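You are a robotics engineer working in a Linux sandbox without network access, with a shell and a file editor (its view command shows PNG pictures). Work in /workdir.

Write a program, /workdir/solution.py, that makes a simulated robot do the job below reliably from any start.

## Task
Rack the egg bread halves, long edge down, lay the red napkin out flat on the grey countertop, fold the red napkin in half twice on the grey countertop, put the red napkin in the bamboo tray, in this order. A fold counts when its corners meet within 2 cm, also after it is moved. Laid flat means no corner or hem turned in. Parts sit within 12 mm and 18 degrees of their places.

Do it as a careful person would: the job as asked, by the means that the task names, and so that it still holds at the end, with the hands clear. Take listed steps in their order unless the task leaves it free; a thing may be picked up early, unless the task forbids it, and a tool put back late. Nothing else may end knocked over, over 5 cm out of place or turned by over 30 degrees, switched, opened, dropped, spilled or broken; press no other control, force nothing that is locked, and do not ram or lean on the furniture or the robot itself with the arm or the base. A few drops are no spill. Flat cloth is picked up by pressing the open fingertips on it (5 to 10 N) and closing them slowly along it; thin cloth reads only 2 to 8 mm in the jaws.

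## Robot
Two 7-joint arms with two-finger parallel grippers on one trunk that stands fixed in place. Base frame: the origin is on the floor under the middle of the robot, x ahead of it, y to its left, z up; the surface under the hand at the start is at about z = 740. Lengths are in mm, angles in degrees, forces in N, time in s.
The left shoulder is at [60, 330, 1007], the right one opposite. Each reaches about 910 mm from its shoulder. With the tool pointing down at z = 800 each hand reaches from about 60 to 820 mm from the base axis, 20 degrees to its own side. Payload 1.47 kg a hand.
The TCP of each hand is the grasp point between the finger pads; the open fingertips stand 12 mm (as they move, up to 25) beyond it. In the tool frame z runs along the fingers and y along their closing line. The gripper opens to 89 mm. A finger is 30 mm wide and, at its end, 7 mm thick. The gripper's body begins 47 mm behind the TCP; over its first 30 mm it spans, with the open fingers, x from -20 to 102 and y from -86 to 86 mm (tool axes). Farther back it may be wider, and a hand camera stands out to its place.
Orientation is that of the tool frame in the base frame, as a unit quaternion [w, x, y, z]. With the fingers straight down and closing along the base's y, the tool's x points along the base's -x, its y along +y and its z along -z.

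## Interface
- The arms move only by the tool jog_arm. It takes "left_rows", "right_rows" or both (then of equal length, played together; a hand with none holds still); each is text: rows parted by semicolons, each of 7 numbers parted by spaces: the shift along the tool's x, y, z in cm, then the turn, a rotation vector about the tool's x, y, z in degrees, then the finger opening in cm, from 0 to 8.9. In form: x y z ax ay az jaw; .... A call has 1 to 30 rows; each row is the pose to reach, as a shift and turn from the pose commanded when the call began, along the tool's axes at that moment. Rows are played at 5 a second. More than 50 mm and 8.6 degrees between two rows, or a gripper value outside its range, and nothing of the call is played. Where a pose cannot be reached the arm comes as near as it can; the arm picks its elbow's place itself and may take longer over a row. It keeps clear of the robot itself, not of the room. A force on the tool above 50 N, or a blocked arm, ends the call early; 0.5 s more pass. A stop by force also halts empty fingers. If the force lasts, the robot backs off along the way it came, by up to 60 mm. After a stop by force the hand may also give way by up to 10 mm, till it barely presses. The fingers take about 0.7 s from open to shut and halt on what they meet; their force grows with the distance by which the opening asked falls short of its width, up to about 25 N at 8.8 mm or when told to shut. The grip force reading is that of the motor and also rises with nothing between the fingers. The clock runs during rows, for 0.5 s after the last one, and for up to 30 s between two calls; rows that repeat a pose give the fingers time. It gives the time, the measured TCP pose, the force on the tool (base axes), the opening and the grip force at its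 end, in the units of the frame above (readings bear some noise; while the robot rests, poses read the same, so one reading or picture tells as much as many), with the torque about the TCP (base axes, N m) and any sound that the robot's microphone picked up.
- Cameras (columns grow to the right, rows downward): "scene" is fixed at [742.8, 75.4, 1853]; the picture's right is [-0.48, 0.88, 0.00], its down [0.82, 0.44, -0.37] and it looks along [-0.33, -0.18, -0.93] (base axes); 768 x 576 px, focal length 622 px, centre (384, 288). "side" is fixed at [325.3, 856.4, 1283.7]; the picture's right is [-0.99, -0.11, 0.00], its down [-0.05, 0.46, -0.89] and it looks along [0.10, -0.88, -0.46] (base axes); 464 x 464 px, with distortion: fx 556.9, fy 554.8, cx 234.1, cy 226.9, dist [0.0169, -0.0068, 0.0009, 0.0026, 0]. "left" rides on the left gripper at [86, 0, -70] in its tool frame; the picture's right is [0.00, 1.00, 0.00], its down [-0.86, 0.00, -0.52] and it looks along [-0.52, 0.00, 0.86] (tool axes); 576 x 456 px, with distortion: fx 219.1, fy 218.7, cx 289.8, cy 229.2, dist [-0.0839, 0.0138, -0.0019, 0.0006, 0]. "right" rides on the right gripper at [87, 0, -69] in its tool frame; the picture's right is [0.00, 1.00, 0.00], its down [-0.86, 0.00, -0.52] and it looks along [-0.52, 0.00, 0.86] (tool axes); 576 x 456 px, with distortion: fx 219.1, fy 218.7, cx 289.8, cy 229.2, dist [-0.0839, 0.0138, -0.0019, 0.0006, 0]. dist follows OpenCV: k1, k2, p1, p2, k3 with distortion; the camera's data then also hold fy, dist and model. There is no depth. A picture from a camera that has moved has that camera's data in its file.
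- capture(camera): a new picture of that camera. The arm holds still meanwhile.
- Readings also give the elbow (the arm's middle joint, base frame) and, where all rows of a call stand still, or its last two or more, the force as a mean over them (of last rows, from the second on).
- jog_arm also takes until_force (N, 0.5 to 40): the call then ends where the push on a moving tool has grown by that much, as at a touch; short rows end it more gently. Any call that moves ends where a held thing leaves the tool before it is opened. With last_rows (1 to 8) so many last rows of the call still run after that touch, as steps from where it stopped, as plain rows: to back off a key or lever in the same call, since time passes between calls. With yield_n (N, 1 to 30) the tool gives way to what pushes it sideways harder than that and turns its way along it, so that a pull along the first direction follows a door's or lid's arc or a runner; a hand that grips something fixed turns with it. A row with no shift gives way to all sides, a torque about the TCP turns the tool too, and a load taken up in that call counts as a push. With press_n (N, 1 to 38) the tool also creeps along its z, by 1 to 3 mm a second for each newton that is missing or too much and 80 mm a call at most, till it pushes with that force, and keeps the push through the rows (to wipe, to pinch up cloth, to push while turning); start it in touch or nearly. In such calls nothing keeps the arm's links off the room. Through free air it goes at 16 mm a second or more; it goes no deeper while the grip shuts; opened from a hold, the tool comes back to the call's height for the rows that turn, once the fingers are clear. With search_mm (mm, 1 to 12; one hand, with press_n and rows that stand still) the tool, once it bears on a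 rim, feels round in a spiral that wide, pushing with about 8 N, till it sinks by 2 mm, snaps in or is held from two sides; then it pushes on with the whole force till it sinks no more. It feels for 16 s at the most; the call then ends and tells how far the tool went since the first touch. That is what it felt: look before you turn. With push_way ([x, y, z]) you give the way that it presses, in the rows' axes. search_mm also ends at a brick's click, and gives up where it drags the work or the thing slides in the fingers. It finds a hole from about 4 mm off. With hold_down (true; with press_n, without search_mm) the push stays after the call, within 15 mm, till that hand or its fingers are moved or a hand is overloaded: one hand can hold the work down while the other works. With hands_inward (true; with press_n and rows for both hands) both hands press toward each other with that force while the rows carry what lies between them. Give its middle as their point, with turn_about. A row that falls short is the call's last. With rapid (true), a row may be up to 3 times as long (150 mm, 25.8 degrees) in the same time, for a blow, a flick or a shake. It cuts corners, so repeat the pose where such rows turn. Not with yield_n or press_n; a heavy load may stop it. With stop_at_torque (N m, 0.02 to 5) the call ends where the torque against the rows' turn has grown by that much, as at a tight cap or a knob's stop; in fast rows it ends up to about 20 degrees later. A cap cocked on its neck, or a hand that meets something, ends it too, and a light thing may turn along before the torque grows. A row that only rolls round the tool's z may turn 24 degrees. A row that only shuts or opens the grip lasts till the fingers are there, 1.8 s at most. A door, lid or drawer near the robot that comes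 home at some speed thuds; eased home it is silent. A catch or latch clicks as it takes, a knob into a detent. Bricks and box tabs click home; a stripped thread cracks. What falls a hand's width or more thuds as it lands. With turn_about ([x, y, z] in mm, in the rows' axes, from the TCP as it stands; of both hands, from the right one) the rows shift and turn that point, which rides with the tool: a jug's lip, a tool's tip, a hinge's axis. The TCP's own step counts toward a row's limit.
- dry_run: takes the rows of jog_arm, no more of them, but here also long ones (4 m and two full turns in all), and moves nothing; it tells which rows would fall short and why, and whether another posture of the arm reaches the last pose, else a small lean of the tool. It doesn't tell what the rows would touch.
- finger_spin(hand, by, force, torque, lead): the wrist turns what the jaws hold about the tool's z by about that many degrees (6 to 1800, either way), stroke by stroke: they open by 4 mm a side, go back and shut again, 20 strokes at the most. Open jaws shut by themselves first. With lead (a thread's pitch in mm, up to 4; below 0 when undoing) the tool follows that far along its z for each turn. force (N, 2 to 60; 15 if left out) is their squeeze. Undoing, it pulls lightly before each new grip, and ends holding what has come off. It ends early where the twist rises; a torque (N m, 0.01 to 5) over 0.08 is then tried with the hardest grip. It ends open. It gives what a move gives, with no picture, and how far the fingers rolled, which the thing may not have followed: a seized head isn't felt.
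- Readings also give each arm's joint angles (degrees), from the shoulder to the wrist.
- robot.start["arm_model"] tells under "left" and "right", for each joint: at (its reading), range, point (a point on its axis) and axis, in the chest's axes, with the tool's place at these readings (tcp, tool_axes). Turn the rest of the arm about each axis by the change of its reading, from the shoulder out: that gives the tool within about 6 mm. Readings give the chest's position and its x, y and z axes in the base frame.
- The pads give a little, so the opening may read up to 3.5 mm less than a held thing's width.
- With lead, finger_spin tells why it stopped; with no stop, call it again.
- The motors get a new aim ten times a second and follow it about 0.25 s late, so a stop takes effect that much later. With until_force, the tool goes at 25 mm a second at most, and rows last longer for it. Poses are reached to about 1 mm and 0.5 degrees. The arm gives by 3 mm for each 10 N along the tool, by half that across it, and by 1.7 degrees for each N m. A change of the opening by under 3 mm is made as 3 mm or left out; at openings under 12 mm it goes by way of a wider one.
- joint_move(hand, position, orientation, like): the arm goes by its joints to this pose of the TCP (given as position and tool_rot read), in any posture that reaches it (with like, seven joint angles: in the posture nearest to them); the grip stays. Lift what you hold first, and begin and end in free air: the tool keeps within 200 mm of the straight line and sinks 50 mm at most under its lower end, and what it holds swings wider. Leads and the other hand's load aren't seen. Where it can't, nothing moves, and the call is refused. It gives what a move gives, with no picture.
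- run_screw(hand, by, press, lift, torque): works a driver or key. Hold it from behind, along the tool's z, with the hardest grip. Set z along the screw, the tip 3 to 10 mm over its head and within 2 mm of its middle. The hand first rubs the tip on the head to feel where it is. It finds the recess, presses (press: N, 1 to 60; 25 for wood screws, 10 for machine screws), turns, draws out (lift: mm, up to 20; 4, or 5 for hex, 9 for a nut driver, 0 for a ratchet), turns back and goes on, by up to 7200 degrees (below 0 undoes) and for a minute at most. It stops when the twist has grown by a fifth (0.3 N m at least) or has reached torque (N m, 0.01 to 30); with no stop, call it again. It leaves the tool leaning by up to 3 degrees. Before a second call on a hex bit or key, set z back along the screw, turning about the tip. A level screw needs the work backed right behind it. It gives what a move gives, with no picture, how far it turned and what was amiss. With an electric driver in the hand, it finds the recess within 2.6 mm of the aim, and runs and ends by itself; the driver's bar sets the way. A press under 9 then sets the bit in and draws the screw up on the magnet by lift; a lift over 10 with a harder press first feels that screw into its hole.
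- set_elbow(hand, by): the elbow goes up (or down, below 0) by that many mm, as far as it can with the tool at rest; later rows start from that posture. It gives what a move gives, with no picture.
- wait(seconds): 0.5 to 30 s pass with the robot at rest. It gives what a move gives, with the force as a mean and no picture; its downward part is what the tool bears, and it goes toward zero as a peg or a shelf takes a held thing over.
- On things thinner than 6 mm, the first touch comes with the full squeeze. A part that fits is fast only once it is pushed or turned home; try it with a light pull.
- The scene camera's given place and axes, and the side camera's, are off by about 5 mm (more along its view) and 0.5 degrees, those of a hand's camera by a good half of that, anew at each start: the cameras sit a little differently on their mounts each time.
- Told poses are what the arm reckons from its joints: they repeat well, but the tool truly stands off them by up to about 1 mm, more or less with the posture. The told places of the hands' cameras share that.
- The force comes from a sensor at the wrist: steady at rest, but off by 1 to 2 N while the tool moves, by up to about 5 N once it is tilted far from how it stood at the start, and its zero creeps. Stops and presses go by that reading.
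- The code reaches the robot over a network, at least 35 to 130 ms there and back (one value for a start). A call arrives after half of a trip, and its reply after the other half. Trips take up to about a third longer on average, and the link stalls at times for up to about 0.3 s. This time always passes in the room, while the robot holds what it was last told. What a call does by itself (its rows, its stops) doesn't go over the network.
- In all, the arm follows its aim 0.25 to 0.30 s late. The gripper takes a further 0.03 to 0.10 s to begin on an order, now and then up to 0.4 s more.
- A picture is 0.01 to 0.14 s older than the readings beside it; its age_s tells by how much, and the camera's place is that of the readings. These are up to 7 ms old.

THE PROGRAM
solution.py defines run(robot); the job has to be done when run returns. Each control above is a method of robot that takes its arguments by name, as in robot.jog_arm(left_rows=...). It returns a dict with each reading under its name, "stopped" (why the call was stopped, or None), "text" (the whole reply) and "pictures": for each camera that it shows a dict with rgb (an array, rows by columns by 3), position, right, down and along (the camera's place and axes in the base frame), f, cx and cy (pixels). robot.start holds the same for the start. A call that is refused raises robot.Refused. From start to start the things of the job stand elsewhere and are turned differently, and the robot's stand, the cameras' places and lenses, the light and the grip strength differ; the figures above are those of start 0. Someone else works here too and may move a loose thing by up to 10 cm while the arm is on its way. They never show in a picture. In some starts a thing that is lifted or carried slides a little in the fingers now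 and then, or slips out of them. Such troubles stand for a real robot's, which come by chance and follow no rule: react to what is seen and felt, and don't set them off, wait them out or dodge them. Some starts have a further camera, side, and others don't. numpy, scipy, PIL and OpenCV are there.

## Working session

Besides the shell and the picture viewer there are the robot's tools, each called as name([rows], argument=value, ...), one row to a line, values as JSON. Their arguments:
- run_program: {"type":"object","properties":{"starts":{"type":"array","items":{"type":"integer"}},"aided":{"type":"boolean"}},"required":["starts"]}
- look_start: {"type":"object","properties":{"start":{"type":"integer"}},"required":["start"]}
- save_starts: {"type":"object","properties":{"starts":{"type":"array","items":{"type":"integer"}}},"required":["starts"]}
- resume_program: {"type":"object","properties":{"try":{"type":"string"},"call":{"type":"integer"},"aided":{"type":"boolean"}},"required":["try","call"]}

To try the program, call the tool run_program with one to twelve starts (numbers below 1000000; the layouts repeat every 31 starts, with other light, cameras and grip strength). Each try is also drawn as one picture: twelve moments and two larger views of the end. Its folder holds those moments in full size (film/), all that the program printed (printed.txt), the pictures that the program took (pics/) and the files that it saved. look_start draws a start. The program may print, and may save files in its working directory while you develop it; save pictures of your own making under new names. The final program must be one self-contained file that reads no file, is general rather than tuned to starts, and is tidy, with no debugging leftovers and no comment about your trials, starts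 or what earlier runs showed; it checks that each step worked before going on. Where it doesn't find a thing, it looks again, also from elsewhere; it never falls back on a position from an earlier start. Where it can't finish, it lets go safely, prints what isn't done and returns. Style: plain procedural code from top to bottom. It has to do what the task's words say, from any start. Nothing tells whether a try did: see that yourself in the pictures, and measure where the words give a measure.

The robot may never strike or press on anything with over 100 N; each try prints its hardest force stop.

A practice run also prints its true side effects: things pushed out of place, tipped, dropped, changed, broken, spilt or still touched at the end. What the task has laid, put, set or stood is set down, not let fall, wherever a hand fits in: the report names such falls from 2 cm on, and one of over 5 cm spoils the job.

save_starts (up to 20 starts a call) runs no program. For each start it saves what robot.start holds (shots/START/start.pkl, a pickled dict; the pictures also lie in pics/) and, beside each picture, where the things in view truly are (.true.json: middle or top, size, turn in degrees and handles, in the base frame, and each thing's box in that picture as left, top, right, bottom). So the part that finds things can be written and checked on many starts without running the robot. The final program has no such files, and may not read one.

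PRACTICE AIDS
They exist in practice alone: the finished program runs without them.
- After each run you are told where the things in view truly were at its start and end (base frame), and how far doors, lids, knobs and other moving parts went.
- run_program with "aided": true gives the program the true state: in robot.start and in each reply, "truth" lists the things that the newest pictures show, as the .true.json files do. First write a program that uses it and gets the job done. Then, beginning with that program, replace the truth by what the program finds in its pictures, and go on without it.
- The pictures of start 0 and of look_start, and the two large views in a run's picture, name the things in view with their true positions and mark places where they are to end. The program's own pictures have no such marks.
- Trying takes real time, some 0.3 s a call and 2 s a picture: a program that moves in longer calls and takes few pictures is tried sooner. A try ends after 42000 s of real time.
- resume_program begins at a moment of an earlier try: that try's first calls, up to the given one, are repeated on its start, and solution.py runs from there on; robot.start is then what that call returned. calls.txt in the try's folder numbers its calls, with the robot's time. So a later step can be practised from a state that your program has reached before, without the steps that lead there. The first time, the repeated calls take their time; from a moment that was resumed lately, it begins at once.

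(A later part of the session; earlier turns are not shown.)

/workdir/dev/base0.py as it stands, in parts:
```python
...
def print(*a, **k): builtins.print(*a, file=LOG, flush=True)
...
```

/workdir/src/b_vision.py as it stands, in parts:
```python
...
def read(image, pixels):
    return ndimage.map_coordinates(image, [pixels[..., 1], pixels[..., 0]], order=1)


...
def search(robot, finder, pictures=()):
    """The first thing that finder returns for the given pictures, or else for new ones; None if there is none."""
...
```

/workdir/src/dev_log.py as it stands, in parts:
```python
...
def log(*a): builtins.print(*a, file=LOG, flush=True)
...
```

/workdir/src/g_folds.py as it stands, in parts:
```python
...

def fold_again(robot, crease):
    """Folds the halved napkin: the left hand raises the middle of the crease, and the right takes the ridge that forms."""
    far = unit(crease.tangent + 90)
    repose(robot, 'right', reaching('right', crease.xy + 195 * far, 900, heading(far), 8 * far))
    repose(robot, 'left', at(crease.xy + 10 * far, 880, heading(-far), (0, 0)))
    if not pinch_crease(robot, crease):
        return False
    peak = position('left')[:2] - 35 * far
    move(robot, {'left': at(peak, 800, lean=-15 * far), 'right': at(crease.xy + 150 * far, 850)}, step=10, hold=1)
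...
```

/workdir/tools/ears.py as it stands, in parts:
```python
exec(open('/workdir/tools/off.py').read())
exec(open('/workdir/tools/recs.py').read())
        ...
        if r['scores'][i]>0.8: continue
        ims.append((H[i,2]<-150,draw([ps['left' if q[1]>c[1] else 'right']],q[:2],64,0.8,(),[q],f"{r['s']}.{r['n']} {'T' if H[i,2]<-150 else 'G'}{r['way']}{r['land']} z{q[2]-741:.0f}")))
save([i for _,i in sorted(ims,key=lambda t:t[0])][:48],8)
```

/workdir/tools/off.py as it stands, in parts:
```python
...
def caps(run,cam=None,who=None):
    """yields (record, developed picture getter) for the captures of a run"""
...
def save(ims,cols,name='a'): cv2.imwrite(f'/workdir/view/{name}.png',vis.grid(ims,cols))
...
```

```bash
cd /workdir; cat src/b_vision.py
```

```text
# ---------------------------------------------------------------- pictures

def project(picture, points):
    """Pixels of points given in the base frame; far outside the picture for those it cannot show."""
    rays = np.asarray(points, float) - picture['position']
    depth = rays @ picture['along']
    x, y = (rays @ picture[way] / np.maximum(depth, 1e-3) for way in ('right', 'down'))
    r2 = x * x + y * y
    hidden = (depth < 1) | (r2 > 4)
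    if picture.get('dist') is not None:
        k1, k2, p1, p2, k3 = picture['dist']
        gain = 1 + r2 * (k1 + r2 * (k2 + r2 * k3))
        x, y = x * gain + 2 * p1 * x * y + p2 * (r2 + 2 * x * x), y * gain + p1 * (r2 + 2 * y * y) + 2 * p2 * x * y
    pixels = np.stack([picture['cx'] + picture['f'] * x, picture['cy'] + picture.get('fy', picture['f']) * y], -1)
    pixels[hidden] = -1e4
    return pixels.astype(np.float32)


def read(image, pixels):
    return ndimage.map_coordinates(image, [pixels[..., 1], pixels[..., 0]], order=1)


def sample(picture, layer, points):
    """A layer of the picture at a 2D array of points."""
    return cv2.remap(picture[layer], project(picture, points), None, cv2.INTER_LINEAR)


def plane(centre, half, z, pitch=1.0):
    """A level grid of points, with x along its columns and y along its rows."""
    steps = np.arange(-half, half, pitch)
    x, y = np.meshgrid(centre[0] + steps, centre[1] + steps)
    return np.stack([x, y, np.full_like(x, z)], -1)


def disc(radius):
    return cv2.getStructuringElement(cv2.MORPH_ELLIPSE, (2 * radius + 1, 2 * radius + 1))


def opened(mask, radius):
    return cv2.morphologyEx(mask.astype(np.uint8), cv2.MORPH_OPEN, disc(radius)) > 0


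def closed(mask, radius):
    return cv2.morphologyEx(mask.astype(np.uint8), cv2.MORPH_CLOSE, disc(radius)) > 0


def grown(mask, radius):
    return cv2.dilate(mask.astype(np.uint8), disc(radius)) > 0


def blobs(mask, least=1):
    """The connected parts of a mask, the largest first."""
    count, labels, stats, _ = cv2.connectedComponentsWithStats(mask.astype(np.uint8))
    return [labels == k for k in sorted(range(1, count), key=lambda k: -stats[k, 4]) if stats[k, 4] >= least]


def ramp(values, low, high):
    return np.clip((values - low) / (high - low), 0, 1).astype(np.float32)


def mount_error(picture, hand):
    """How far a hand's camera sits from its told place (tool axes), from the outline of the open fingers."""
    half, tip = opening(hand) / 2 + 1.0, tip_length(opening(hand))
    edges = [((12, half, tip), (-12, half, tip), (0, 0, 1)),
             ((-15, half, tip - 3), (-15, half, tip - 24), (-1, 0, 0)),
             ((15, half + 7, tip - 2), (15, half + 7, tip - 13), (0, 1, 0)),
             ((15, half + 2.5, tip), (15, half + 5.5, tip), (0, 0, 1))]
    sides = ([1, 1, 1], [1, -1, 1])
    rim = np.concatenate([np.linspace(a, b, 8) * side for a, b, _ in edges for side in sides])
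    out = np.repeat([np.multiply(way, side) for *_, way in edges for side in sides], 8, 0)
    light = cv2.GaussianBlur(np.sqrt(picture['rgb'].max(-1).astype(np.float32)), (0, 0), 1.0)
    best = np.zeros(3)
    for span, gap in ((9, 2), (2, 1), (0.5, 1)):
        shifts = best + span * np.mgrid[-1:1:13j, -1:1:13j, -1:1:13j].reshape(3, -1).T
        outer, inner = (read(light, project(picture, position(hand) + (rim + out * way - shifts[:, None]) @ axes_of(hand).T))
                        for way in (gap, -gap))
        contrast = (outer - inner).mean(1)
        best = shifts[contrast.argmax()]
    return best if contrast.max() > 1.8 else np.zeros(3)


def past_fingers(picture, hand):
    """The part of a hand camera's picture that its own gripper leaves free."""
    half, tip = opening(hand) / 2, tip_length(opening(hand))
    seen = np.ones(picture['rgb'].shape[:2], np.float32)
    seen[int(picture['cy'] + 0.55 * picture['f']):] = 0
    for side in (1, -1):
        for ys, zs in (((-2, 11), (1.5, -44)), ((-2, 27), (-30, -58))):
            corners = np.array([(x, side * (half + y), tip + z) for x in (-17, 17) for y in ys for z in zs])
            hull = cv2.convexHull(project(picture, position(hand) + corners @ axes_of(hand).T))
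            cv2.fillConvexPoly(seen, hull.round().astype(np.int32), 0)
    return seen


def develop(picture, camera):
    """Adds layers (0 to 1) that tell the things apart by their colour against the grey countertop."""
    picture = {**picture, **{key: np.array(picture[key], float) for key in ('position', 'right', 'down', 'along')}}
    rgb = cv2.GaussianBlur(np.asarray(picture['rgb'], np.float32), (0, 0), 0.7) + 4
    picture.update(hue=np.log(rgb[..., :2] / rgb[..., 1:]), light=np.log(rgb.max(-1)), seen=np.ones_like(rgb[..., 0]))
    if camera in HANDS:
        if camera not in mounts:
            mounts[camera] = mount_error(picture, camera)
        picture['position'] += axes_of(camera) @ mounts[camera]
        picture['seen'] = past_fingers(picture, camera)
    if camera not in greys:
        points = plane((620, 0), 450, TABLE, 6)[:, 38:-38]
        hues = sample(picture, 'hue', points)[sample(picture, 'seen', points) > 0.99]
        greys[camera] = np.array([0, 0.05], np.float32)
        for spread in (0.3, 0.12, 0.06):
            near = hues[np.abs(hues - greys[camera]).max(-1) < spread]
            greys[camera] = np.median(near, 0) if len(near) else greys[camera]
    red, yellow = np.moveaxis(picture['hue'] - greys[camera], -1, 0)
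    warm = ramp(yellow, 0.13, 0.3) * ramp(1.3 * yellow + 0.1 - red, 0, 0.1)
    tan = ramp(red + yellow, 0.14, 0.34) * ramp(2 * yellow + 0.1 - red, 0, 0.1)
    rails = ramp(cv2.morphologyEx(picture['light'], cv2.MORPH_TOPHAT, disc(7)), 0.1, 0.3) * grown(tan > 0.7, 12)
    picture.update(redness=red, yellowness=yellow, warm=warm, rack=cv2.morphologyEx(np.maximum(tan, rails), cv2.MORPH_CLOSE, disc(2)),
                   crumb=ramp(yellow, 0.2, 0.4) * ramp(yellow - 2.2 * red, 0.1, 0.3),
                   bread=warm * np.maximum(ramp(yellow, 0.5, 0.8), ramp(yellow - 2.2 * red, 0.1, 0.3)),
                   red=ramp(red, 0.35, 0.65) * ramp(red - 1.3 * yellow, 0, 0.2),
                   tone=np.log1p(10 * ramp(red + yellow / 2, 0, 1.2)) / math.log(11) * ramp(2 * red + 0.2 - yellow, 0, 0.1))
    picture['cloth'] = ramp(picture['tone'], 0.2, 0.4)
    picture['no bread'] = picture['seen'] * ~closed(opened(picture['bread'] > 0.7, 3), 8)
    return picture


def look(robot, camera):
    return develop(robot.capture(camera=camera)['pictures'][camera], camera)


def box_of(points):
    """The least box round points: its middle, its long and short side and the heading of the long one."""
    middle, sides, angle = cv2.minAreaRect(np.ascontiguousarray(points[:, :2], np.float32))
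    return np.array(middle), max(sides), min(sides), angle + (90 if sides[1] > sides[0] else 0)


def slab(size, radius):
    """Points round a slab with rounded corners, about its middle."""
    ring = [np.sign(unit(angle)) * (size[:2] / 2 - radius) + unit(angle) * radius for angle in np.arange(7.5, 360, 15)]
    return np.array([spot(point, z * size[2]) for point in ring for z in (-0.4, 0.4)])


def outline_match(picture, layer, points, gap):
    """Contrast of a layer across the outline of a convex body, and the share of that outline in view."""
    view = picture['no bread' if layer == 'rack' else 'seen']
    hull = cv2.convexHull(project(picture, points), clockwise=False)[:, 0]
    ring = np.vstack([hull, hull[:1]])
    run = np.r_[0, np.cumsum(np.linalg.norm(np.diff(ring, axis=0), axis=1))]
    if not 20 < run[-1] < 4000:
        return 0.0, 0.0
    ahead, behind = (np.stack([np.interp(np.linspace(0, run[-1], 120) + step, run, ring[:, k], period=run[-1])
                               for k in (0, 1)], 1) for step in (0.5, -0.5))
    rim, out = (ahead + behind) / 2, (ahead - behind)[:, ::-1] * [gap, -gap]
    seen = read(view, rim + out) * read(view, rim - out)
    return ((read(picture[layer], rim - out) - read(picture[layer], rim + out)) * seen).mean(), seen.mean()


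def fit_outline(picture, layer, body, guess, steps):
    """The values for which the outline of body(values) suits a layer best, and how well (0 to 1)."""
    best = np.array(guess, float)
    for gap, scale in ((8, 1), (4, 0.5), (2.5, 0.25), (2, 0.125)):
        moves = scale * np.vstack([np.zeros(len(best)), np.diag(steps), -np.diag(steps)])
        for _ in range(12):
            choice = np.argmax([outline_match(picture, layer, body(best + step), gap)[0] for step in moves])
            best += moves[choice]
            if choice == 0:
                break
    contrast, seen = outline_match(picture, layer, body(best), 2.5)
    return best, contrast / max(seen, 0.35)


def fit_lying(picture, layer, size, radius, middle, yaw):
    """Middle, heading and quality of fit of a slab that lies on the countertop near the given place."""
    shape = slab(size, radius)
    (x, y, yaw), quality = fit_outline(picture, layer, lambda v: spot(v, TABLE + size[2] / 2) + shape @ level(v[2]).T,
                                       [*middle, yaw], [3, 3, 3])
    return np.array([x, y]), yaw, quality


def find_lying(picture, layer, size, radius, centre, half, apart_from=()):
    """Searches a square of the countertop for a squarish slab; returns what fit_lying does."""
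    points = plane(centre, half, TABLE + size[2] * 0.7, 4)
    image = (sample(picture, layer, points) - 0.5) * sample(picture, 'seen', points)
    for middle, yaw, *sides in apart_from:
        image[(np.abs((points - spot(middle, 0)) @ level(yaw))[..., :2] < np.array(sides) / 2 + 6).all(-1)] = -0.5
    patch = plane((0, 0), 4 * int(length(size[:2]) / 8 + 5), 0, 4)
    tries = []
    for yaw in range(0, 90, 6):
        depth = (size[:2].mean() / 2 - np.abs(patch @ level(yaw))[..., :2]).min(-1)
        inner, outer = (depth > 0) & (depth < 30), (depth < 0) & (depth > -16)
        kernel = (inner / inner.sum() - outer / outer.sum()).astype(np.float32)
        score = cv2.filter2D(image, -1, kernel, borderType=cv2.BORDER_CONSTANT)
        tries.append((score.max(), yaw, *points.reshape(-1, 3)[score.argmax(), :2]))
    _, yaw, *middle = max(tries)
    if size[0] != size[1]:
        patch = spot(middle, TABLE + 15) + plane((0, 0), 40, 0, 2) @ level(yaw).T
        light, seen = sample(picture, 'light', patch), sample(picture, 'seen', patch) > 0.99
        across, along = ((np.abs(slope) * seen).sum() for slope in np.gradient(light))
        yaw += 90 * (along > across)
    return fit_lying(picture, layer, size, radius, middle, yaw)


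def flat_breads(picture, centre, half):
    """Middle and heading of each bread half that lies face up."""
    points = plane(centre, half, TABLE + BREAD[2], 2)
    crumb = sample(picture, 'crumb', points) * sample(picture, 'seen', points) > 0.5
    found = []
    for part in blobs(opened(ndimage.binary_fill_holes(crumb), 5), 500):
        middle, long, short, yaw = box_of(points[part])
        if long < 1.5 * BREAD[0] and 0.65 * BREAD[1] < short < 1.5 * BREAD[1]:
            for layer in ('warm', 'bread'):
                *place, quality = fit_lying(picture, layer, BREAD, 9, middle, yaw)
                if quality > 0.5:
                    found.append(place)
                    break
    return found


def stray_breads(picture, centre, half):
    """Middle and heading of each patch that has the colour of bread, however it lies."""
    points = plane(centre, half, TABLE + 25, 2)
    bread = sample(picture, 'bread', points) * sample(picture, 'seen', points) > 0.5
    boxes = [box_of(points[part]) for part in blobs(opened(closed(bread, 2), 3), 250)]
    return [(middle, yaw) for middle, long, _, yaw in boxes if long < 2 * BREAD[0]]


def slot_offset(picture, seat):
    """How far the half that stands at this seat is off along its slot, by where its top ends; 0 if unclear."""
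    along = spot(unit(room['rack'][1]), 0)
    away = -np.sign((picture['position'] - seat) @ along)
    reach = np.arange(0.0, 80)
    line = seat + BREAD[1] / 2 * UP + away * reach[:, None] * along
    points = line + np.array([-3, 0, 3])[:, None, None] * np.cross(UP, along)
    crust = ndimage.grey_closing(sample(picture, 'warm', points).max(0), 13) > 0.5
    beyond = reach[np.argmin(crust)] - 42
    return away * beyond if abs(beyond) < 26 and sample(picture, 'seen', points)[1, np.argmin(crust)] > 0.5 else 0


# ---------------------------------------------------------------- looking round

def stand_aside(robot, hand):
    """Takes an empty hand up and out to its own side."""
    y = 480 if hand == 'left' else room['lane']
    move(robot, {hand: at(z=max(position(hand)[2], 900))})
    repose(robot, hand, at((360, y), 980, 0, (0, 0)))


def lookouts(robot):
    """Pictures of the countertop from one place after another."""
    yield look(robot, 'scene')
    stand_aside(robot, 'left')
    move(robot, {'right': at(z=max(position('right')[2], 900), jaw=88)})
    for x, y in ((400, 0), (540, 110), (400, 280), (560, 380)):
        repose(robot, 'right', at((x, room['lane'] + y), 1060, 180, (0, 0)))
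        yield look(robot, 'right')
    stand_aside(robot, 'right')
    yield look(robot, 'scene')


def search(robot, finder, pictures=()):
    """The first thing that finder returns for the given pictures, or else for new ones; None if there is none."""
    for picture in itertools.chain(pictures, lookouts(robot)):
        found = finder(picture)
        if found:
            return found
    return None


def tray_in(picture):
    middle, yaw, quality = find_lying(picture, 'warm', TRAY, 20, (560, room['lane']), 480)
    return (middle, wrap(yaw, 90)) if quality > 0.65 else None


def rack_in(picture, near=None):
    others = [(*room['tray'], *TRAY[:2])] + [(*bread, *BREAD[:2]) for bread in room['breads']]
    if near:
        fits = [find_lying(picture, 'rack', PLATE, 10, near[0], 200, others), fit_lying(picture, 'rack', PLATE, 10, *near)]
    else:
        fits = [find_lying(picture, 'rack', PLATE, 10, (620, room['lane']), 480, others)]
    middle, yaw, quality = max(fits, key=lambda fit: fit[2])
    return (middle, yaw) if quality > (0.62 if near else 0.5) else None


def loose(breads):
    return [bread for bread in breads if 'rack' not in room or length(bread[0] - room['rack'][0]) > 70]


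def breads_in(picture):
    return loose(flat_breads(picture, (600, room['lane'] + 150), 540))


def strays_in(picture):
    found = loose(stray_breads(picture, (600, room['lane'] + 150), 540))
    return [(middle, yaw) for middle, yaw in found
            if middle[0] > room['front'] and middle[1] > room['wall'] and np.abs(middle - room['tray'][0]).max() > 130]


def survey(robot):
    """Finds the tray, the bread and the rack, and from them how far the hands may go."""
    room.update(lane=position('right')[1], breads=[])
    pictures = [develop(robot.start['pictures'][camera], camera) for camera in ('right', 'scene', 'left')]
    room['tray'] = search(robot, tray_in, pictures)
    if not room['tray']:
        raise Trouble('the tray was not found')
    rim = spot(room['tray'][0], 0) + slab(TRAY, 20) @ level(room['tray'][1]).T
    room.update(front=rim[:, 0].min(), wall=rim[:, 1].min() - 5, lane=room['tray'][0][1] + 110)
    for picture in pictures:
        room['breads'] += [new for new in breads_in(picture) if all(length(new[0] - old[0]) > 40 for old in room['breads'])]
    room['rack'] = search(robot, rack_in, pictures)
    if not room['rack']:
        raise Trouble('the rack was not found')
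```

```bash
cd /workdir; cat src/c_bread.py; ls dev runs | head -80
```

```text
# ---------------------------------------------------------------- the bread
#
# A half that lies flat can only be taken across its width, and has to be held by its faces to go into a slot.
# So the right hand passes it to the left, which rolls it upright and gives it back.
# A half's axes are its length, width and thickness.

PASS_TILT = 25
TO_LEFT = np.array([0, *unit(PASS_TILT)])
PASS_UP = np.array([0, *unit(PASS_TILT + 90)])
SOFT = 4


def spanned(lengthwise, widthwise):
    return np.stack([lengthwise, widthwise, np.cross(lengthwise, widthwise)], 1)


def passing_place():
    return np.array([430, max(room['wall'] + 440, -380), 880])


def held_as(middle, axes):
    """A thing's place and axes as the right tool sees them."""
    back = axes_of('right').T
    return back @ (middle - position('right')), back @ axes


def bringing(held, middle, axes):
    """The waypoint at which the right hand has what it holds at this place."""
    tool = axes @ held[1].T
    return pose(middle - tool @ held[0], tool)


def holds(hand, size):
    return abs(opening(hand) - size) < 4.5 and now[hand + '_grasp_force'] > 2.5


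def grip(robot, hand, size):
    """Closes softly on bread of this size."""
    dwell(robot, [hand], 2, size - SOFT)
    return holds(hand, size)


def off_the_wall(point, yaw):
    """Of the two yaws with this closing line, one that suits the wrist and keeps the camera off the wall."""
    yaw = easy_yaw('right', point, yaw)
    return yaw + 180 if point[1] + 104 * unit(yaw)[1] - 22 * abs(unit(yaw)[0]) < room['wall'] + 15 else yaw


def draw_nearer(robot, middle):
    """Rests the fingertips on a half that is too far off to grip and slides it in."""
    way = outward('right', middle)
    out = spot(unit(way), 0)
    tip = spot(middle, TABLE + BREAD[2])
    axes = frame(way, reach_lean('right', tip, 10))
    start = tip + 15 * axes[:, 0] - tip_length(24) * axes[:, 2]
    pull = length(middle - shoulder('right')[:2]) - 690
    move(robot, {'right': [pose(start - 30 * out + 60 * UP, axes, 24), pose(start + 15 * UP)]})
    move(robot, {'right': pose(start - 8 * UP)}, step=2, until_force=1.5)
    down = (axes_of('right').T @ -UP).tolist()
    move(robot, {'right': pose(position('right') - pull * out)}, step=10, press_n=3, push_way=down)
    move(robot, {'right': at(z=start[2] + 60)}, step=20)
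    return middle - pull * unit(way)


def lay_flat(robot, middle, yaw):
    """Pushes a half that stands on edge or lies on something sideways, so that it comes to lie on the countertop."""
    way = unit(yaw + 90) if unit(yaw + 90)[1] < 0 else unit(yaw - 90)
    way = -way if middle[1] + 110 * way[1] < room['tray'][0][1] + 120 else way
    start = middle - 45 * way
    lean = reach_lean('right', spot(start, 800))
    repose(robot, 'right', at(start, 900, off_the_wall(start, yaw), lean))
    move(robot, {'right': at(z=840, jaw=10)})
    move(robot, {'right': at(z=TABLE + 48)}, step=5, until_force=3)
    move(robot, {'right': [at(start + 85 * way), at(z=880)]}, step=12)


def pick_bread(robot, middle, yaw):
    """Takes the half near this place across its width and lifts it; returns how it is held, or None."""
    for _ in range(5):
        yaw = off_the_wall(middle, yaw)
        leans = leans_to_reach('right', spot(middle, TABLE + 8), yaw, 6)
        axes = frame(yaw, sum(leans) if leans else reach_lean('right', spot(middle, TABLE + 40)))
        tip = spot(middle - 6 * unit(yaw), TABLE + 2.5 + 15 * abs(axes[2, 0]) + 28 * abs(axes[2, 1]))
        down = tip - tip_length(BREAD[1]) * axes[:, 2]
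        above = down - 75 * axes[:, 2]
        if length(position('right') - above) > 90:
            repose(robot, 'right', pose(spot(above - 20 * axes[:, 2], 890), axes))
        move(robot, {'right': pose(above, axes, 64)}, hold=1)
        found = loose(flat_breads(look(robot, 'right'), middle, 190))
        if not found:
            return None
        seen, heads = min(found, key=lambda bread: length(bread[0] - middle))
        shift, turn = seen - middle, wrap(heads - yaw, 180)
        middle, yaw = seen, yaw + turn
        room['breads'] = [bread for bread in room['breads'] if length(bread[0] - middle) > 30]
        if length(shift) > 20 or abs(turn) > 12:
            continue
        if not leans:
            middle = draw_nearer(robot, middle)
            continue
        axes = level(turn) @ axes
        down = tip + spot(shift, 0) - tip_length(BREAD[1]) * axes[:, 2]
        move(robot, {'right': pose(down - 22 * axes[:, 2], axes)}, step=30)
        move(robot, {'right': pose(down)}, step=4, until_force=5)
        short = position('right')[2] - down[2]
        if short < 9 and grip(robot, 'right', BREAD[1]):
            held = held_as(spot(middle, TABLE + short + BREAD[2] / 2), level(yaw))
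            move(robot, {'right': pose(spot(down - 30 * axes[:, 2], 885))}, step=30)
            if holds('right', BREAD[1]):
                return held
        say('  pick', round(short), opening('right')) #DEV
        dwell(robot, ['right'], 2, 64)
        move(robot, {'right': pose(above)})
        if short >= 9:
            lay_flat(robot, middle, yaw)
    return None


def left_beside(gap, yaw=KEEP, jaw=KEEP):
    """The left hand's waypoint on the line along which it takes a half by its end."""
    point = passing_place() + TO_LEFT * (BREAD[0] / 2 - 22 + tip_length(BREAD[2]) + gap)
    return at(point, point[2], yaw, (0, 90 - PASS_TILT), jaw)


def pass_to_left(robot, held, axes, size):
    """The right hand, which grips this size, gives its half to the left."""
    roll = 0 if size == BREAD[1] else 90
    move(robot, {'left': left_beside(110, roll, 38)})
    if not (repose(robot, 'right', bringing(held, passing_place(), axes)) and holds('right', size)):
        return False
    move(robot, {'left': [left_beside(35), left_beside(15), left_beside(0)]})
    if not grip(robot, 'left', BREAD[2]):
        dwell(robot, ['left'], 2, 38)
        move(robot, {'left': left_beside(110)})
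        return False
    dwell(robot, ['right'], 2, size + 15)
    move(robot, {'right': pose(position('right') - 55 * axes_of('right')[:, 2])}, step=30)
    return holds('left', BREAD[2])


def take_upright(robot, tilt):
    """The right hand takes the half from the left by its faces, leaning back from its camera by tilt."""
    side = -1 if tilt < 0 else 1
    axes = frame(90 * side, (0, -PASS_TILT - abs(tilt)))
    for depth in np.array([13, 19]) - 5 * math.sin(math.radians(abs(tilt))):
        point = passing_place() + PASS_UP * (BREAD[1] / 2 - depth) - tip_length(BREAD[2]) * axes[:, 2]
        move(robot, {'left': left_beside(0, 90), 'right': pose(point - 45 * axes[:, 2], axes, 38)})
        if not holds('left', BREAD[2]):
            return None
        if move(robot, {'right': pose(point)}, step=20) and grip(robot, 'right', BREAD[2]):
            held = held_as(passing_place(), spanned(side * TO_LEFT, PASS_UP))
            dwell(robot, ['left'], 2, 38)
            move(robot, {'left': left_beside(60)})
            return held if holds('right', BREAD[2]) else None
        dwell(robot, ['right'], 2, 38)
    move(robot, {'right': pose(point - 60 * axes[:, 2])})
    return None


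def put_back(robot):
    """Sets any half that a hand still holds down on the countertop, and leaves both hands open and clear."""
    for hand in ('right', 'left'):
        if now[hand + '_grasp_force'] > 2.5 and opening(hand) > 12:
            if hand == 'left':
                stand_aside(robot, 'right')
            place = passing_place()[:2] + (0, -110 if hand == 'right' else -40)
            move(robot, {hand: at(place, 860, 0 if hand == 'left' else KEEP, (0, 45 if hand == 'left' else 0))})
            move(robot, {hand: at(z=TABLE + 20)}, step=5, until_force=4)
            dwell(robot, [hand], 3, opening(hand) + 20)
            move(robot, {hand: pose(position(hand) - 90 * axes_of(hand)[:, 2])}, step=25)
    move(robot, {'right': at(z=max(position('right')[2], 890))})


def seat_of(slot):
    """Where the middle of a half that stands in this slot is."""
    middle, yaw = room['rack']
    return spot(middle + unit(yaw + 90) * SLOTS[slot], TABLE + PLATE[2] + BREAD[1] / 2 + 1)


def track_rack(picture):
    """Renews the rack's place from a near picture; returns how far that shifted it, or None if it is not seen."""
    middle, yaw = room['rack']
    found = rack_in(picture, room['rack'])
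    if not found:
        return None
    room['rack'] = found[0], yaw + wrap(found[1] - yaw, 180)
    return length(found[0] - middle) + abs(room['rack'][1] - yaw)


def inspect_rack(robot):
    """Looks at the rack from near by, till it is where it was thought to be."""
    for _ in range(4):
        middle, yaw = room['rack']
        way = outward('right', middle)
        point = spot(middle - 15 * unit(way), 900)
        repose(robot, 'right', at(point, point[2], way, reach_lean('right', point)))
        dwell(robot, ['right'], 1, 88)
        if track_rack(look(robot, 'right')) is None:
            found = search(robot, rack_in)
            if not found:
                break
            room['rack'] = found[0], yaw + wrap(found[1] - yaw, 180)
        elif length(room['rack'][0] - middle) < 30:
            return
    raise Trouble('the rack was not found')


def way_into(slot):
    """The tool's yaw for this slot, its lean back from the camera, and its lean across the slot."""
    seat = seat_of(slot)
    yaw = off_the_wall(seat, room['rack'][1])
    leans = leans_to_reach('right', seat + 40 * UP, yaw, 16)
    if not leans:
        raise Trouble('the rack is out of reach')
    return yaw, -leans[0] @ unit(yaw), leans[1]


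def let_stand(robot, slot, axes):
    """Lets go of a half in its slot, looks at it, and shifts it along the slot if it is off."""
    for _ in range(3):
        down = position('right')
        dwell(robot, ['right'], 2, BREAD[2] + 7)
        move(robot, {'right': pose(down + 50 * axes[:, 1] - 25 * axes_of('right')[:, 2])}, step=20, hold=1)
        picture = look(robot, 'right')
        track_rack(picture)
        off = slot_offset(picture, seat_of(slot)) * spot(unit(room['rack'][1]), 0)
        (say if length(off) > 7 else log)('  seen', round(off[:2] @ unit(room['rack'][1])), 'true', *true_slot(slot)) #DEV
        if length(off) < 8:
            return
        move(robot, {'right': pose(down + 20 * axes[:, 1])}, step=25)
        move(robot, {'right': pose(down - 2 * UP)}, step=3, until_force=3)
        if grip(robot, 'right', BREAD[2]):
            move(robot, {'right': [pose(down + 6 * UP), pose(down + 6 * UP - off)]}, step=6)
            move(robot, {'right': pose(down - off - 2 * UP)}, step=2.5, until_force=3)
    dwell(robot, ['right'], 2, BREAD[2] + 7)
    move(robot, {'right': pose(position('right') + 70 * axes[:, 1])}, step=20)


def stand_in(robot, held, tilt, slot):
    """Lowers the held half into a slot and lets go; False if it is still held or was lost."""
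    sideways = [0, 3, -3]
    for _ in range(6):
        yaw, needed, across = way_into(slot)
        if abs(needed) > 8 and abs(needed) - tilt * np.sign(needed) > 8:
            return False
        axes = Rotation.from_rotvec([-across[1], across[0], 0], degrees=True).as_matrix() @ spanned(spot(unit(yaw), 0), UP)
        over = seat_of(slot) + 60 * axes[:, 1] - 12 * np.sign(tilt) * axes[:, 0]
        if length(position('right') - over) > 110:
            repose(robot, 'right', bringing(held, over + 30 * UP - tilt * axes[:, 0], axes))
        move(robot, {'right': bringing(held, over, axes)}, step=30, hold=1)
        shift = track_rack(look(robot, 'right')) if holds('right', BREAD[2]) else None
        if shift is None:
            return False
        if shift > 12:
            continue
        axes = level(wrap(room['rack'][1] - yaw, 180)) @ axes
        seat = seat_of(slot) - 8 * spot(axes[:, 1], 0) + 1.5 * UP + sideways.pop(0) * axes[:, 2]
        move(robot, {'right': bringing(held, seat + 52 * axes[:, 1], axes)}, step=25)
        move(robot, {'right': [bringing(held, seat + height * axes[:, 1], axes) for height in (*range(48, 15, -4), *np.arange(15, -1, -2.5))]},
             until_force=3)
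        short = (position('right') + axes_of('right') @ held[0] - seat)[2]
        if short > 5: say('  in', slot, 'short', round(short), 'tilt', round(tilt), round(length(across))) #DEV
        if short < 17:
            let_stand(robot, slot, axes)
            return True
        if not sideways:
            break
    move(robot, {'right': bringing(held, over, axes)}, step=25)
    return False


def rack_one(robot, held, free):
    """Turns the half in the right hand upright and stands it in one of the free slots."""
    axes, size = spanned(TO_LEFT, np.cross(PASS_UP, TO_LEFT)), BREAD[1]
    for attempt in range(3):
        if not pass_to_left(robot, held, axes, size):
            break
        if attempt:
            move(robot, {'right': at(z=position('right')[2] + 30)})
            inspect_rack(robot)
            free.append(free.pop(0))
            repose(robot, 'right', at(passing_place()[:2] - (0, 70), 980, 90, (0, -PASS_TILT)))
        tilt = way_into(free[0])[1]
        held = take_upright(robot, tilt)
        if held and stand_in(robot, held, tilt, free[0]):
            return free.pop(0)
        if not (held and holds('right', BREAD[2])):
            break
        axes, size = spanned((-1 if tilt < 0 else 1) * TO_LEFT, PASS_UP), BREAD[2]
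    say('  lost', attempt, opening('right'), opening('left'), str(now['stopped'])[:40]) #DEV
    put_back(robot)


def rack_breads(robot):
    """Stands every bread half in the rack; returns how many slots stay free."""
    waiting = left_beside(190, 0, 38)
    repose(robot, 'left', waiting)
    inspect_rack(robot)
    free, failures = list(range(len(SLOTS))), 0
    for _ in range(4 * len(SLOTS)):
        if not free:
            break
        room['breads'] = room['breads'] or (failures < 2 and search(robot, breads_in)) or []
        if not room['breads']:
            strays = search(robot, strays_in)
            if not strays:
                break
            lay_flat(robot, *strays[0])
            room['breads'], failures = strays[:1], 0
        room['breads'].sort(key=lambda bread: length(bread[0] - shoulder('right')[:2]))
        if length(position('left') - waiting[:3]) > 200:
            repose(robot, 'left', waiting)
        move(robot, {'left': waiting})
        held = pick_bread(robot, *room['breads'].pop(0))
        failures = 0 if held else failures + 1
        if held:
            rack_one(robot, held, free)
        else: say('  no pick') #DEV
    return len(free)
dev:
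b1.py
b2.py
base0.py
d1.py
d2.py
d3.py
d4.py
d5.py
e1.py
e10.py
e11.py
e12.py
e13.py
e14.py
e15.py
e16.py
e2.py
e3.py
e4.py
e5.py
e6.py
e7.py
e8.py
e9.py
lib1.py
lib2.py
t1.py

runs:
003_start25
004_start0
005_start0
006_start0
007_start0
008_start0
009_start0
010_start0
011_start0
012_start0
013_start0
013_start1
013_start2
013_start3
013_start4
013_start5
014_start0
014_start124
014_start155
014_start186
014_start217
014_start248
014_start279
014_start31
014_start310
014_start341
014_start62
014_start93
015_start0
015_start124
015_start155
015_start186
015_start217
015_start248
015_start279
015_start31
015_start310
015_start341
015_start62
015_start93
016_start0
016_start124
016_start155
016_start186
016_start217
016_start248
016_start279
016_start31
016_start310
016_start341
```

```bash
cd /workdir; ls runs | tail -14; for s in 60 64 65 66 67 68 69 72 78 87 89; do echo "== $s"; grep -B1 -E '^## (quarter|  M |  edge|TRAY|half)' runs/033_start$s/log.txt | grep -v '^--' | awk '{ if ($1=="##") print "   ", substr($0,1,170); else printf "%s", $1 }' | head -14; done
```

```text
032_start51
032_start58
033_start60
033_start64
033_start65
033_start66
033_start67
033_start68
033_start69
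033_start70
033_start72
033_start78
033_start87
033_start89
== 60
287    ## half 339 168 [0.8, 0.9] [4, 9]
302    ##   M [4.5] E 2.8
314    ## quarter [172. 169.] -8 (0.84, [-0.0, -2.0]) 18 [[1,4,6],[1,-12,0],[1,6,0],[-4,3,4]]
323    ##   edge 3.6 [2. 2.] 0.71
hang    ## TRAY [8. 0.] 172 169 -1 0.98 true 13 [[-76,79,8],[-69,83,1],[-77,83,1],[-76,73,6]] [4. 3.] 759.0
== 64
182    ## half 340 172 [0.85, 0.87] [2, 3]
196    ##   M [2.8] E 2.8
208    ## quarter [170. 187.] -9 (0.6, [-6.0, 6.0]) 29 [[2,11,0],[2,-8,3],[2,-15,1],[-7,13,0]]
321    ## half 340 169 [0.84, 0.88] [4, 4]
355    ##   M [2.0, 2.4, 2.8] E 4.4
367    ## quarter [172. 170.] -8 (0.84, [-4.0, -6.0]) 10 [[3,0,1],[-7,-1,0],[2,3,0],[3,-3,1]]
380    ## quarter [172. 170.] -8 (0.85, [-4.0, -6.0]) 10 [[3,0,1],[-7,-1,0],[2,3,0],[3,-3,1]]
393    ## quarter [172. 169.] -8 (0.84, [-3.0, -6.0]) 10 [[3,0,1],[-7,-1,0],[2,3,0],[3,-3,1]]
516    ## half 340 170 [0.8, 0.89] [3, 5]
551    ##   M [2.0, 2.4, 2.8] E 5.2
563    ## quarter [173. 169.] -5 (0.84, [-1.0, -10.0]) 15 [[4,0,0],[-10,1,0],[0,2,0],[4,-4,0]]
572    ##   edge 2.0 [-3.  1.] 0.54
582    ## quarter [173. 166.] -7 (0.87, [-0.0, -4.0]) 16 [[4,1,0],[-10,1,0],[0,2,0],[5,-5,0]]
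592    ##   edge 3.6 [0. 0.] 0.54
== 65
192    ## half 338 170 [0.88, 0.88] [2, 5]
226    ##   M [2.1, 1.5, 2.9] E 2.9
238    ## quarter [172. 172.] -2 (0.78, [-1.0, -6.0]) 14 [[-2,2,1],[0,5,2],[2,2,3],[0,-9,0]]
247    ##   edge 3.6 [0. 0.] 0.7
hang    ## TRAY [3. 0.] 173 170 1 0.96 true 13 [[-83,77,2],[-85,73,2],[-79,78,4],[-74,82,1]] [-1.  4.] 759.0
== 66
180    ## half 342 172 [0.78, 0.73] [9, 12]
205    ##   M [2.0, 4.0] E 3.2
217    ## quarter [176. 176.] -3 (0.73, [-1.0, -4.0]) 19 [[-3,7,2],[0,5,2],[6,-9,6],[-4,-4,0]]
227    ##   edge 5.2 [-2.  3.] 0.6
hang    ## TRAY [ -9. -23.] 182 169 11 0.85 true 83 [[-101,40,6],[-102,35,6],[-89,-35,38],[-98,39,5]] [ -8. -19.] 783.0
534    ## half 338 171 [0.76, 0.89] [5, 6]
549    ##   M [4.0] E 12.8
561    ## quarter [196. 184.] -2 [] 52 [[19,-12,0],[-13,5,0],[-21,21,3],[16,-13,0]]
747    ## half 338 171 [0.88, 0.88] [4, 7]
763    ##   M [4.8] E 2.8
775    ## quarter [175. 170.] -8 (0.78, [-3.0, -4.0]) 13 [[-6,3,1],[1,2,9],[2,0,11],[2,-6,1]]
784    ##   edge 3.5 [-1. -0.] 0.72
hang    ## TRAY [4. 2.] 172 168 0 0.98 true 13 [[-80,74,2],[-82,79,10],[-78,82,11],[-74,86,2]] [1. 5.] 763.0
== 67
203    ## half 338 168 [0.85, 0.85] [2, 3]
217    ##   M [3.2] E 11.6
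229    ## quarter [235. 219.] -9 [] 148 [[-49,-12,0],[-48,56,0],[32,-5,0],[65,-39,0]]
369    ## half 338 170 [0.87, 0.87] [4, 4]
414    ##   M [2.0, 2.3, 9.9, 2.9] E 12.8
426    ## quarter [170. 173.] -7 (0.69, [-4.0, 2.0]) 28 [[10,-5,0],[-4,-5,6],[-17,2,5],[10,7,0]]
435    ##   edge 1.2 [ 1. -3.] 0.55
445    ## quarter [169. 176.] -7 (0.7, [-2.0, 0.0]) 30 [[11,-5,0],[-5,-3,6],[-17,3,5],[12,6,0]]
454    ##   edge 0.9 [0. 0.] 0.64
464    ## quarter [169. 177.] -8 (0.69, [-2.0, 0.0]) 29 [[11,-5,0],[-5,-3,6],[-17,3,4],[11,6,0]]
473    ##   edge 0.9 [2. 0.] 0.58
584    ## half 339 170 [0.88, 0.86] [4, 6]
598    ##   M [2.9] E 2.9
610    ## quarter [175. 168.] -10 (0.76, [-1.0, -6.0]) 16 [[4,5,1],[-4,5,0],[-3,-9,0],[3,0,4]]
== 68
167    ## half 341 171 [0.87, 0.9] [2, 6]
181    ##   M [2.9] E 2.9
193    ## quarter [182. 177.] -4 (0.68, [1.0, -6.0]) 25 [[-8,9,0],[-2,8,0],[11,-7,0],[-2,-9,0]]
202    ##   edge 2.0 [-6.  2.] 0.55
212    ## quarter [181. 184.] -4 (0.63, [2.0, -9.0]) 25 [[-7,9,0],[-2,8,0],[10,-10,0],[-2,-8,0]]
333    ## half 342 170 [0.9, 0.83] [8, 9]
347    ##   M [2.9] E 10.8
359    ## quarter [200. 186.] -7 [] 92 [[-15,22,1],[-37,4,-1],[2,3,0],[49,-29,0]]
447    ## half 340 170 [0.81, 0.88] [8, 12]
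473    ##   M [5.2, 3.2] E 2.9
485    ## quarter [178. 173.] -6 (0.78, [-2.0, -12.0]) 28 [[2,7,0],[-17,-2,0],[6,-7,0],[10,3,7]]
494    ##   edge 3.6 [-5. -1.] 0.55
hang    ## TRAY [-0. 48.] 164 102 0 0.78 true 77 [[-24,121,-2],[-12,126,-4],[11,147,-4],[-65,140,3]] [ 0. 85.] 793.0
== 69
262    ## half 338 172 [0.89, 0.86] [3, 7]
277    ##   M [4.1] E 3.3
289    ## quarter [171. 173.] -8 (0.74, [-3.0, -4.0]) 12 [[4,-6,0],[-5,2,0],[1,4,1],[0,2,4]]
298    ##   edge 3.3 [ 3. -2.] 0.71
hang    ## TRAY [ 5. -2.] 174 172 -2 0.97 true 13 [[-74,87,1],[-79,75,2],[-76,81,2],[-80,76,5]] [1. 3.] 760.0
== 72
219    ## half 340 171 [0.91, 0.87] [1, 4]
233    ##   M [2.7] E 2.7
245    ## quarter [175. 170.] -9 (0.8, [-6.0, -3.0]) 18 [[2,3,0],[0,1,4],[2,-10,0],[-4,7,0]]
254    ##   edge 3.5 [-3. -0.] 0.72
hang    ## TRAY [ 6. -2.] 176 172 0 0.96 true 18 [[-78,77,2],[-78,73,5],[-68,88,1],[-80,79,1]] [2. 2.] 762.0
== 78
180    ## half 340 168 [0.79, 0.89] [5, 8]
345    ## half 340 170 [0.81, 0.89] [5, 5]
371    ##   M [5.6, 2.0, 2.3, 2.3, 2.0, 3.6] E 7.9
383    ## quarter [183. 183.] -3 (0.83, [-2.0, 0.0]) 41 [[10,11,0],[-11,11,1],[-5,5,2],[7,-26,0]]
396    ## quarter [185. 183.] -4 (0.82, [-2.0, 0.0]) 41 [[10,11,0],[-11,11,1],[-5,5,2],[7,-26,0]]
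626    ## half 336 171 [0.91, 0.77] [4, 7]
640    ##   M [2.9] E 2.3
652    ## quarter [173. 171.] -4 (0.74, [-0.0, -2.0]) 30 [[10,-13,0],[1,-5,1],[1,10,0],[-11,8,0]]
662    ##   edge 4.9 [ 1. -1.] 0.61
hang    ## TRAY [ 2. -0.] 174 173 2 0.96 true 17 [[-77,87,1],[-79,70,5],[-86,78,1],[-84,74,1]] [-1.  2.] 764.0
== 87
182    ## half 342 171 [0.9, 0.76] [4, 8]
196    ##   M [2.9] E 3.1
208    ## quarter [171. 171.] -10 (0.76, [-2.0, 2.0]) 12 [[2,-6,0],[-5,4,0],[1,2,1],[1,0,3]]
218    ##   edge 3.1 [-1.  0.] 0.58
hang    ## TRAY [ 7. -3.] 170 170 -1 0.98 true 12 [[-76,81,1],[-82,71,2],[-76,77,2],[-78,72,4]] [2. 1.] 759.0
== 89
160    ## half 338 168 [0.84, 0.9] [5, 9]
175    ##   M [4.8] E 2.9
187    ## quarter [174. 168.] -5 (0.82, [-2.0, -2.0]) 12 [[-1,2,0],[-2,4,1],[4,2,1],[0,-8,0]]
196    ##   edge 3.6 [-1. -3.] 0.78
hang    ## TRAY [ 9. -1.] 173 173 2 0.96 true 13 [[-76,85,1],[-81,78,2],[-77,82,4],[-70,86,1]] [4. 3.] 759.0
```

```bash
cd /workdir; cat tools/vis.py | head -40; cat > /tmp/v.py <<'E'
exec(open('/workdir/tools/off.py').read())
import re
ims=[]
for s in (60,64,65,66,67,68,69,72,78,87,89):
    run=f'033_start{s}'
    L=open(f'runs/{run}/log.txt').read().split('\n')
    for r in caps(run,'right','fold_again'):
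        i=[k for k,l in enumerate(L) if l.startswith(f"{r['n']} ")][0]
        E=[l for l in L[i:i+10] if l.startswith('##   M')]
        Q=[l for l in L[i:i+30] if l.startswith('## quarter')]
        if not E or not Q: continue
        sp=re.search(r' (\d+) \[\[',Q[0]).group(1)
        im=cv2.imread(r['file'])[20:330,130:450].copy()
        cv2.putText(im,f"{s}/{r['n']} E{E[0].split()[-1]} s{sp}",(5,18),0,0.6,(255,255,0),2)
        ims.append((int(sp),im))
ims=[i for _,i in sorted(ims,key=lambda t:t[0])]
print(len(ims))
save(ims,6)
E
python3 /tmp/v.py
```

```text
import cv2, json, numpy as np, glob, os, sys
def load(png):
    d=json.load(open(png[:-4]+'.json'))
    for k in ('position','right','down','along'): d[k]=np.array(d[k],float)
    d['rgb']=cv2.imread(png)[:,:,::-1].copy()
    return d
def project(p,P):
    P=np.asarray(P,float)-p['position']
    z=P@p['along']; zz=np.maximum(z,1e-3); x=P@p['right']/zz; y=P@p['down']/zz
    r2=x*x+y*y
    if p.get('dist') is not None:
        k1,k2,p1,p2,k3=p['dist']; g=1+k1*r2+k2*r2*r2+k3*r2**3
        x,y=x*g+2*p1*x*y+p2*(r2+2*x*x), y*g+p1*(r2+2*y*y)+2*p2*x*y
    u=p['cx']+p['f']*x; v=p['cy']+p.get('fy',p['f'])*y
    bad=(z<1)|(r2>4)
    return np.stack([np.where(bad,-1e4,u),np.where(bad,-1e4,v)],-1)
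def top(p,c,half=250,z=741,s=2):
    """image: up=+x, left=+y"""
    g=np.arange(-half,half,1/s)
    X,Y=np.meshgrid(c[0]-g,c[1]-g,indexing='ij')
    uv=project(p,np.stack([X,Y,np.full_like(X,z)],-1)).astype(np.float32)
    return cv2.remap(p['rgb'],uv[...,0],uv[...,1],cv2.INTER_CUBIC)
def topgrid(p,c,half=250,z=741,s=2,pts=()):
    im=top(p,c,half,z,s)[:,:,::-1].copy()
    for v in range(-1500,1500,50):
        r=int((half+c[0]-v)*s); q=int((half+c[1]-v)*s)
        if 0<r<im.shape[0]: cv2.line(im,(0,r),(8,r),(255,255,0),1); cv2.putText(im,str(v),(10,r+4),0,0.4,(255,255,0),1)
        if 0<q<im.shape[1]: cv2.line(im,(q,im.shape[0]-8),(q,im.shape[0]),(255,255,0),1); cv2.putText(im,str(v),(q-14,im.shape[0]-10),0,0.4,(255,255,0),1)
    for k,P in enumerate(pts):
        a=(int((half+c[1]-P[1])*s),int((half+c[0]-P[0])*s)); cv2.circle(im,a,4,(0,255,0),1); cv2.putText(im,str(k),(a[0]+5,a[1]-5),0,0.5,(0,255,0),1)
    return im
def grid(ims,cols):
    h=max(i.shape[0] for i in ims);w=max(i.shape[1] for i in ims)
    M=np.zeros(((len(ims)+cols-1)//cols*h,cols*w,3),np.uint8)
    for k,i in enumerate(ims): M[k//cols*h:k//cols*h+i.shape[0],k%cols*w:k%cols*w+i.shape[1]]=i
    return M
22
```

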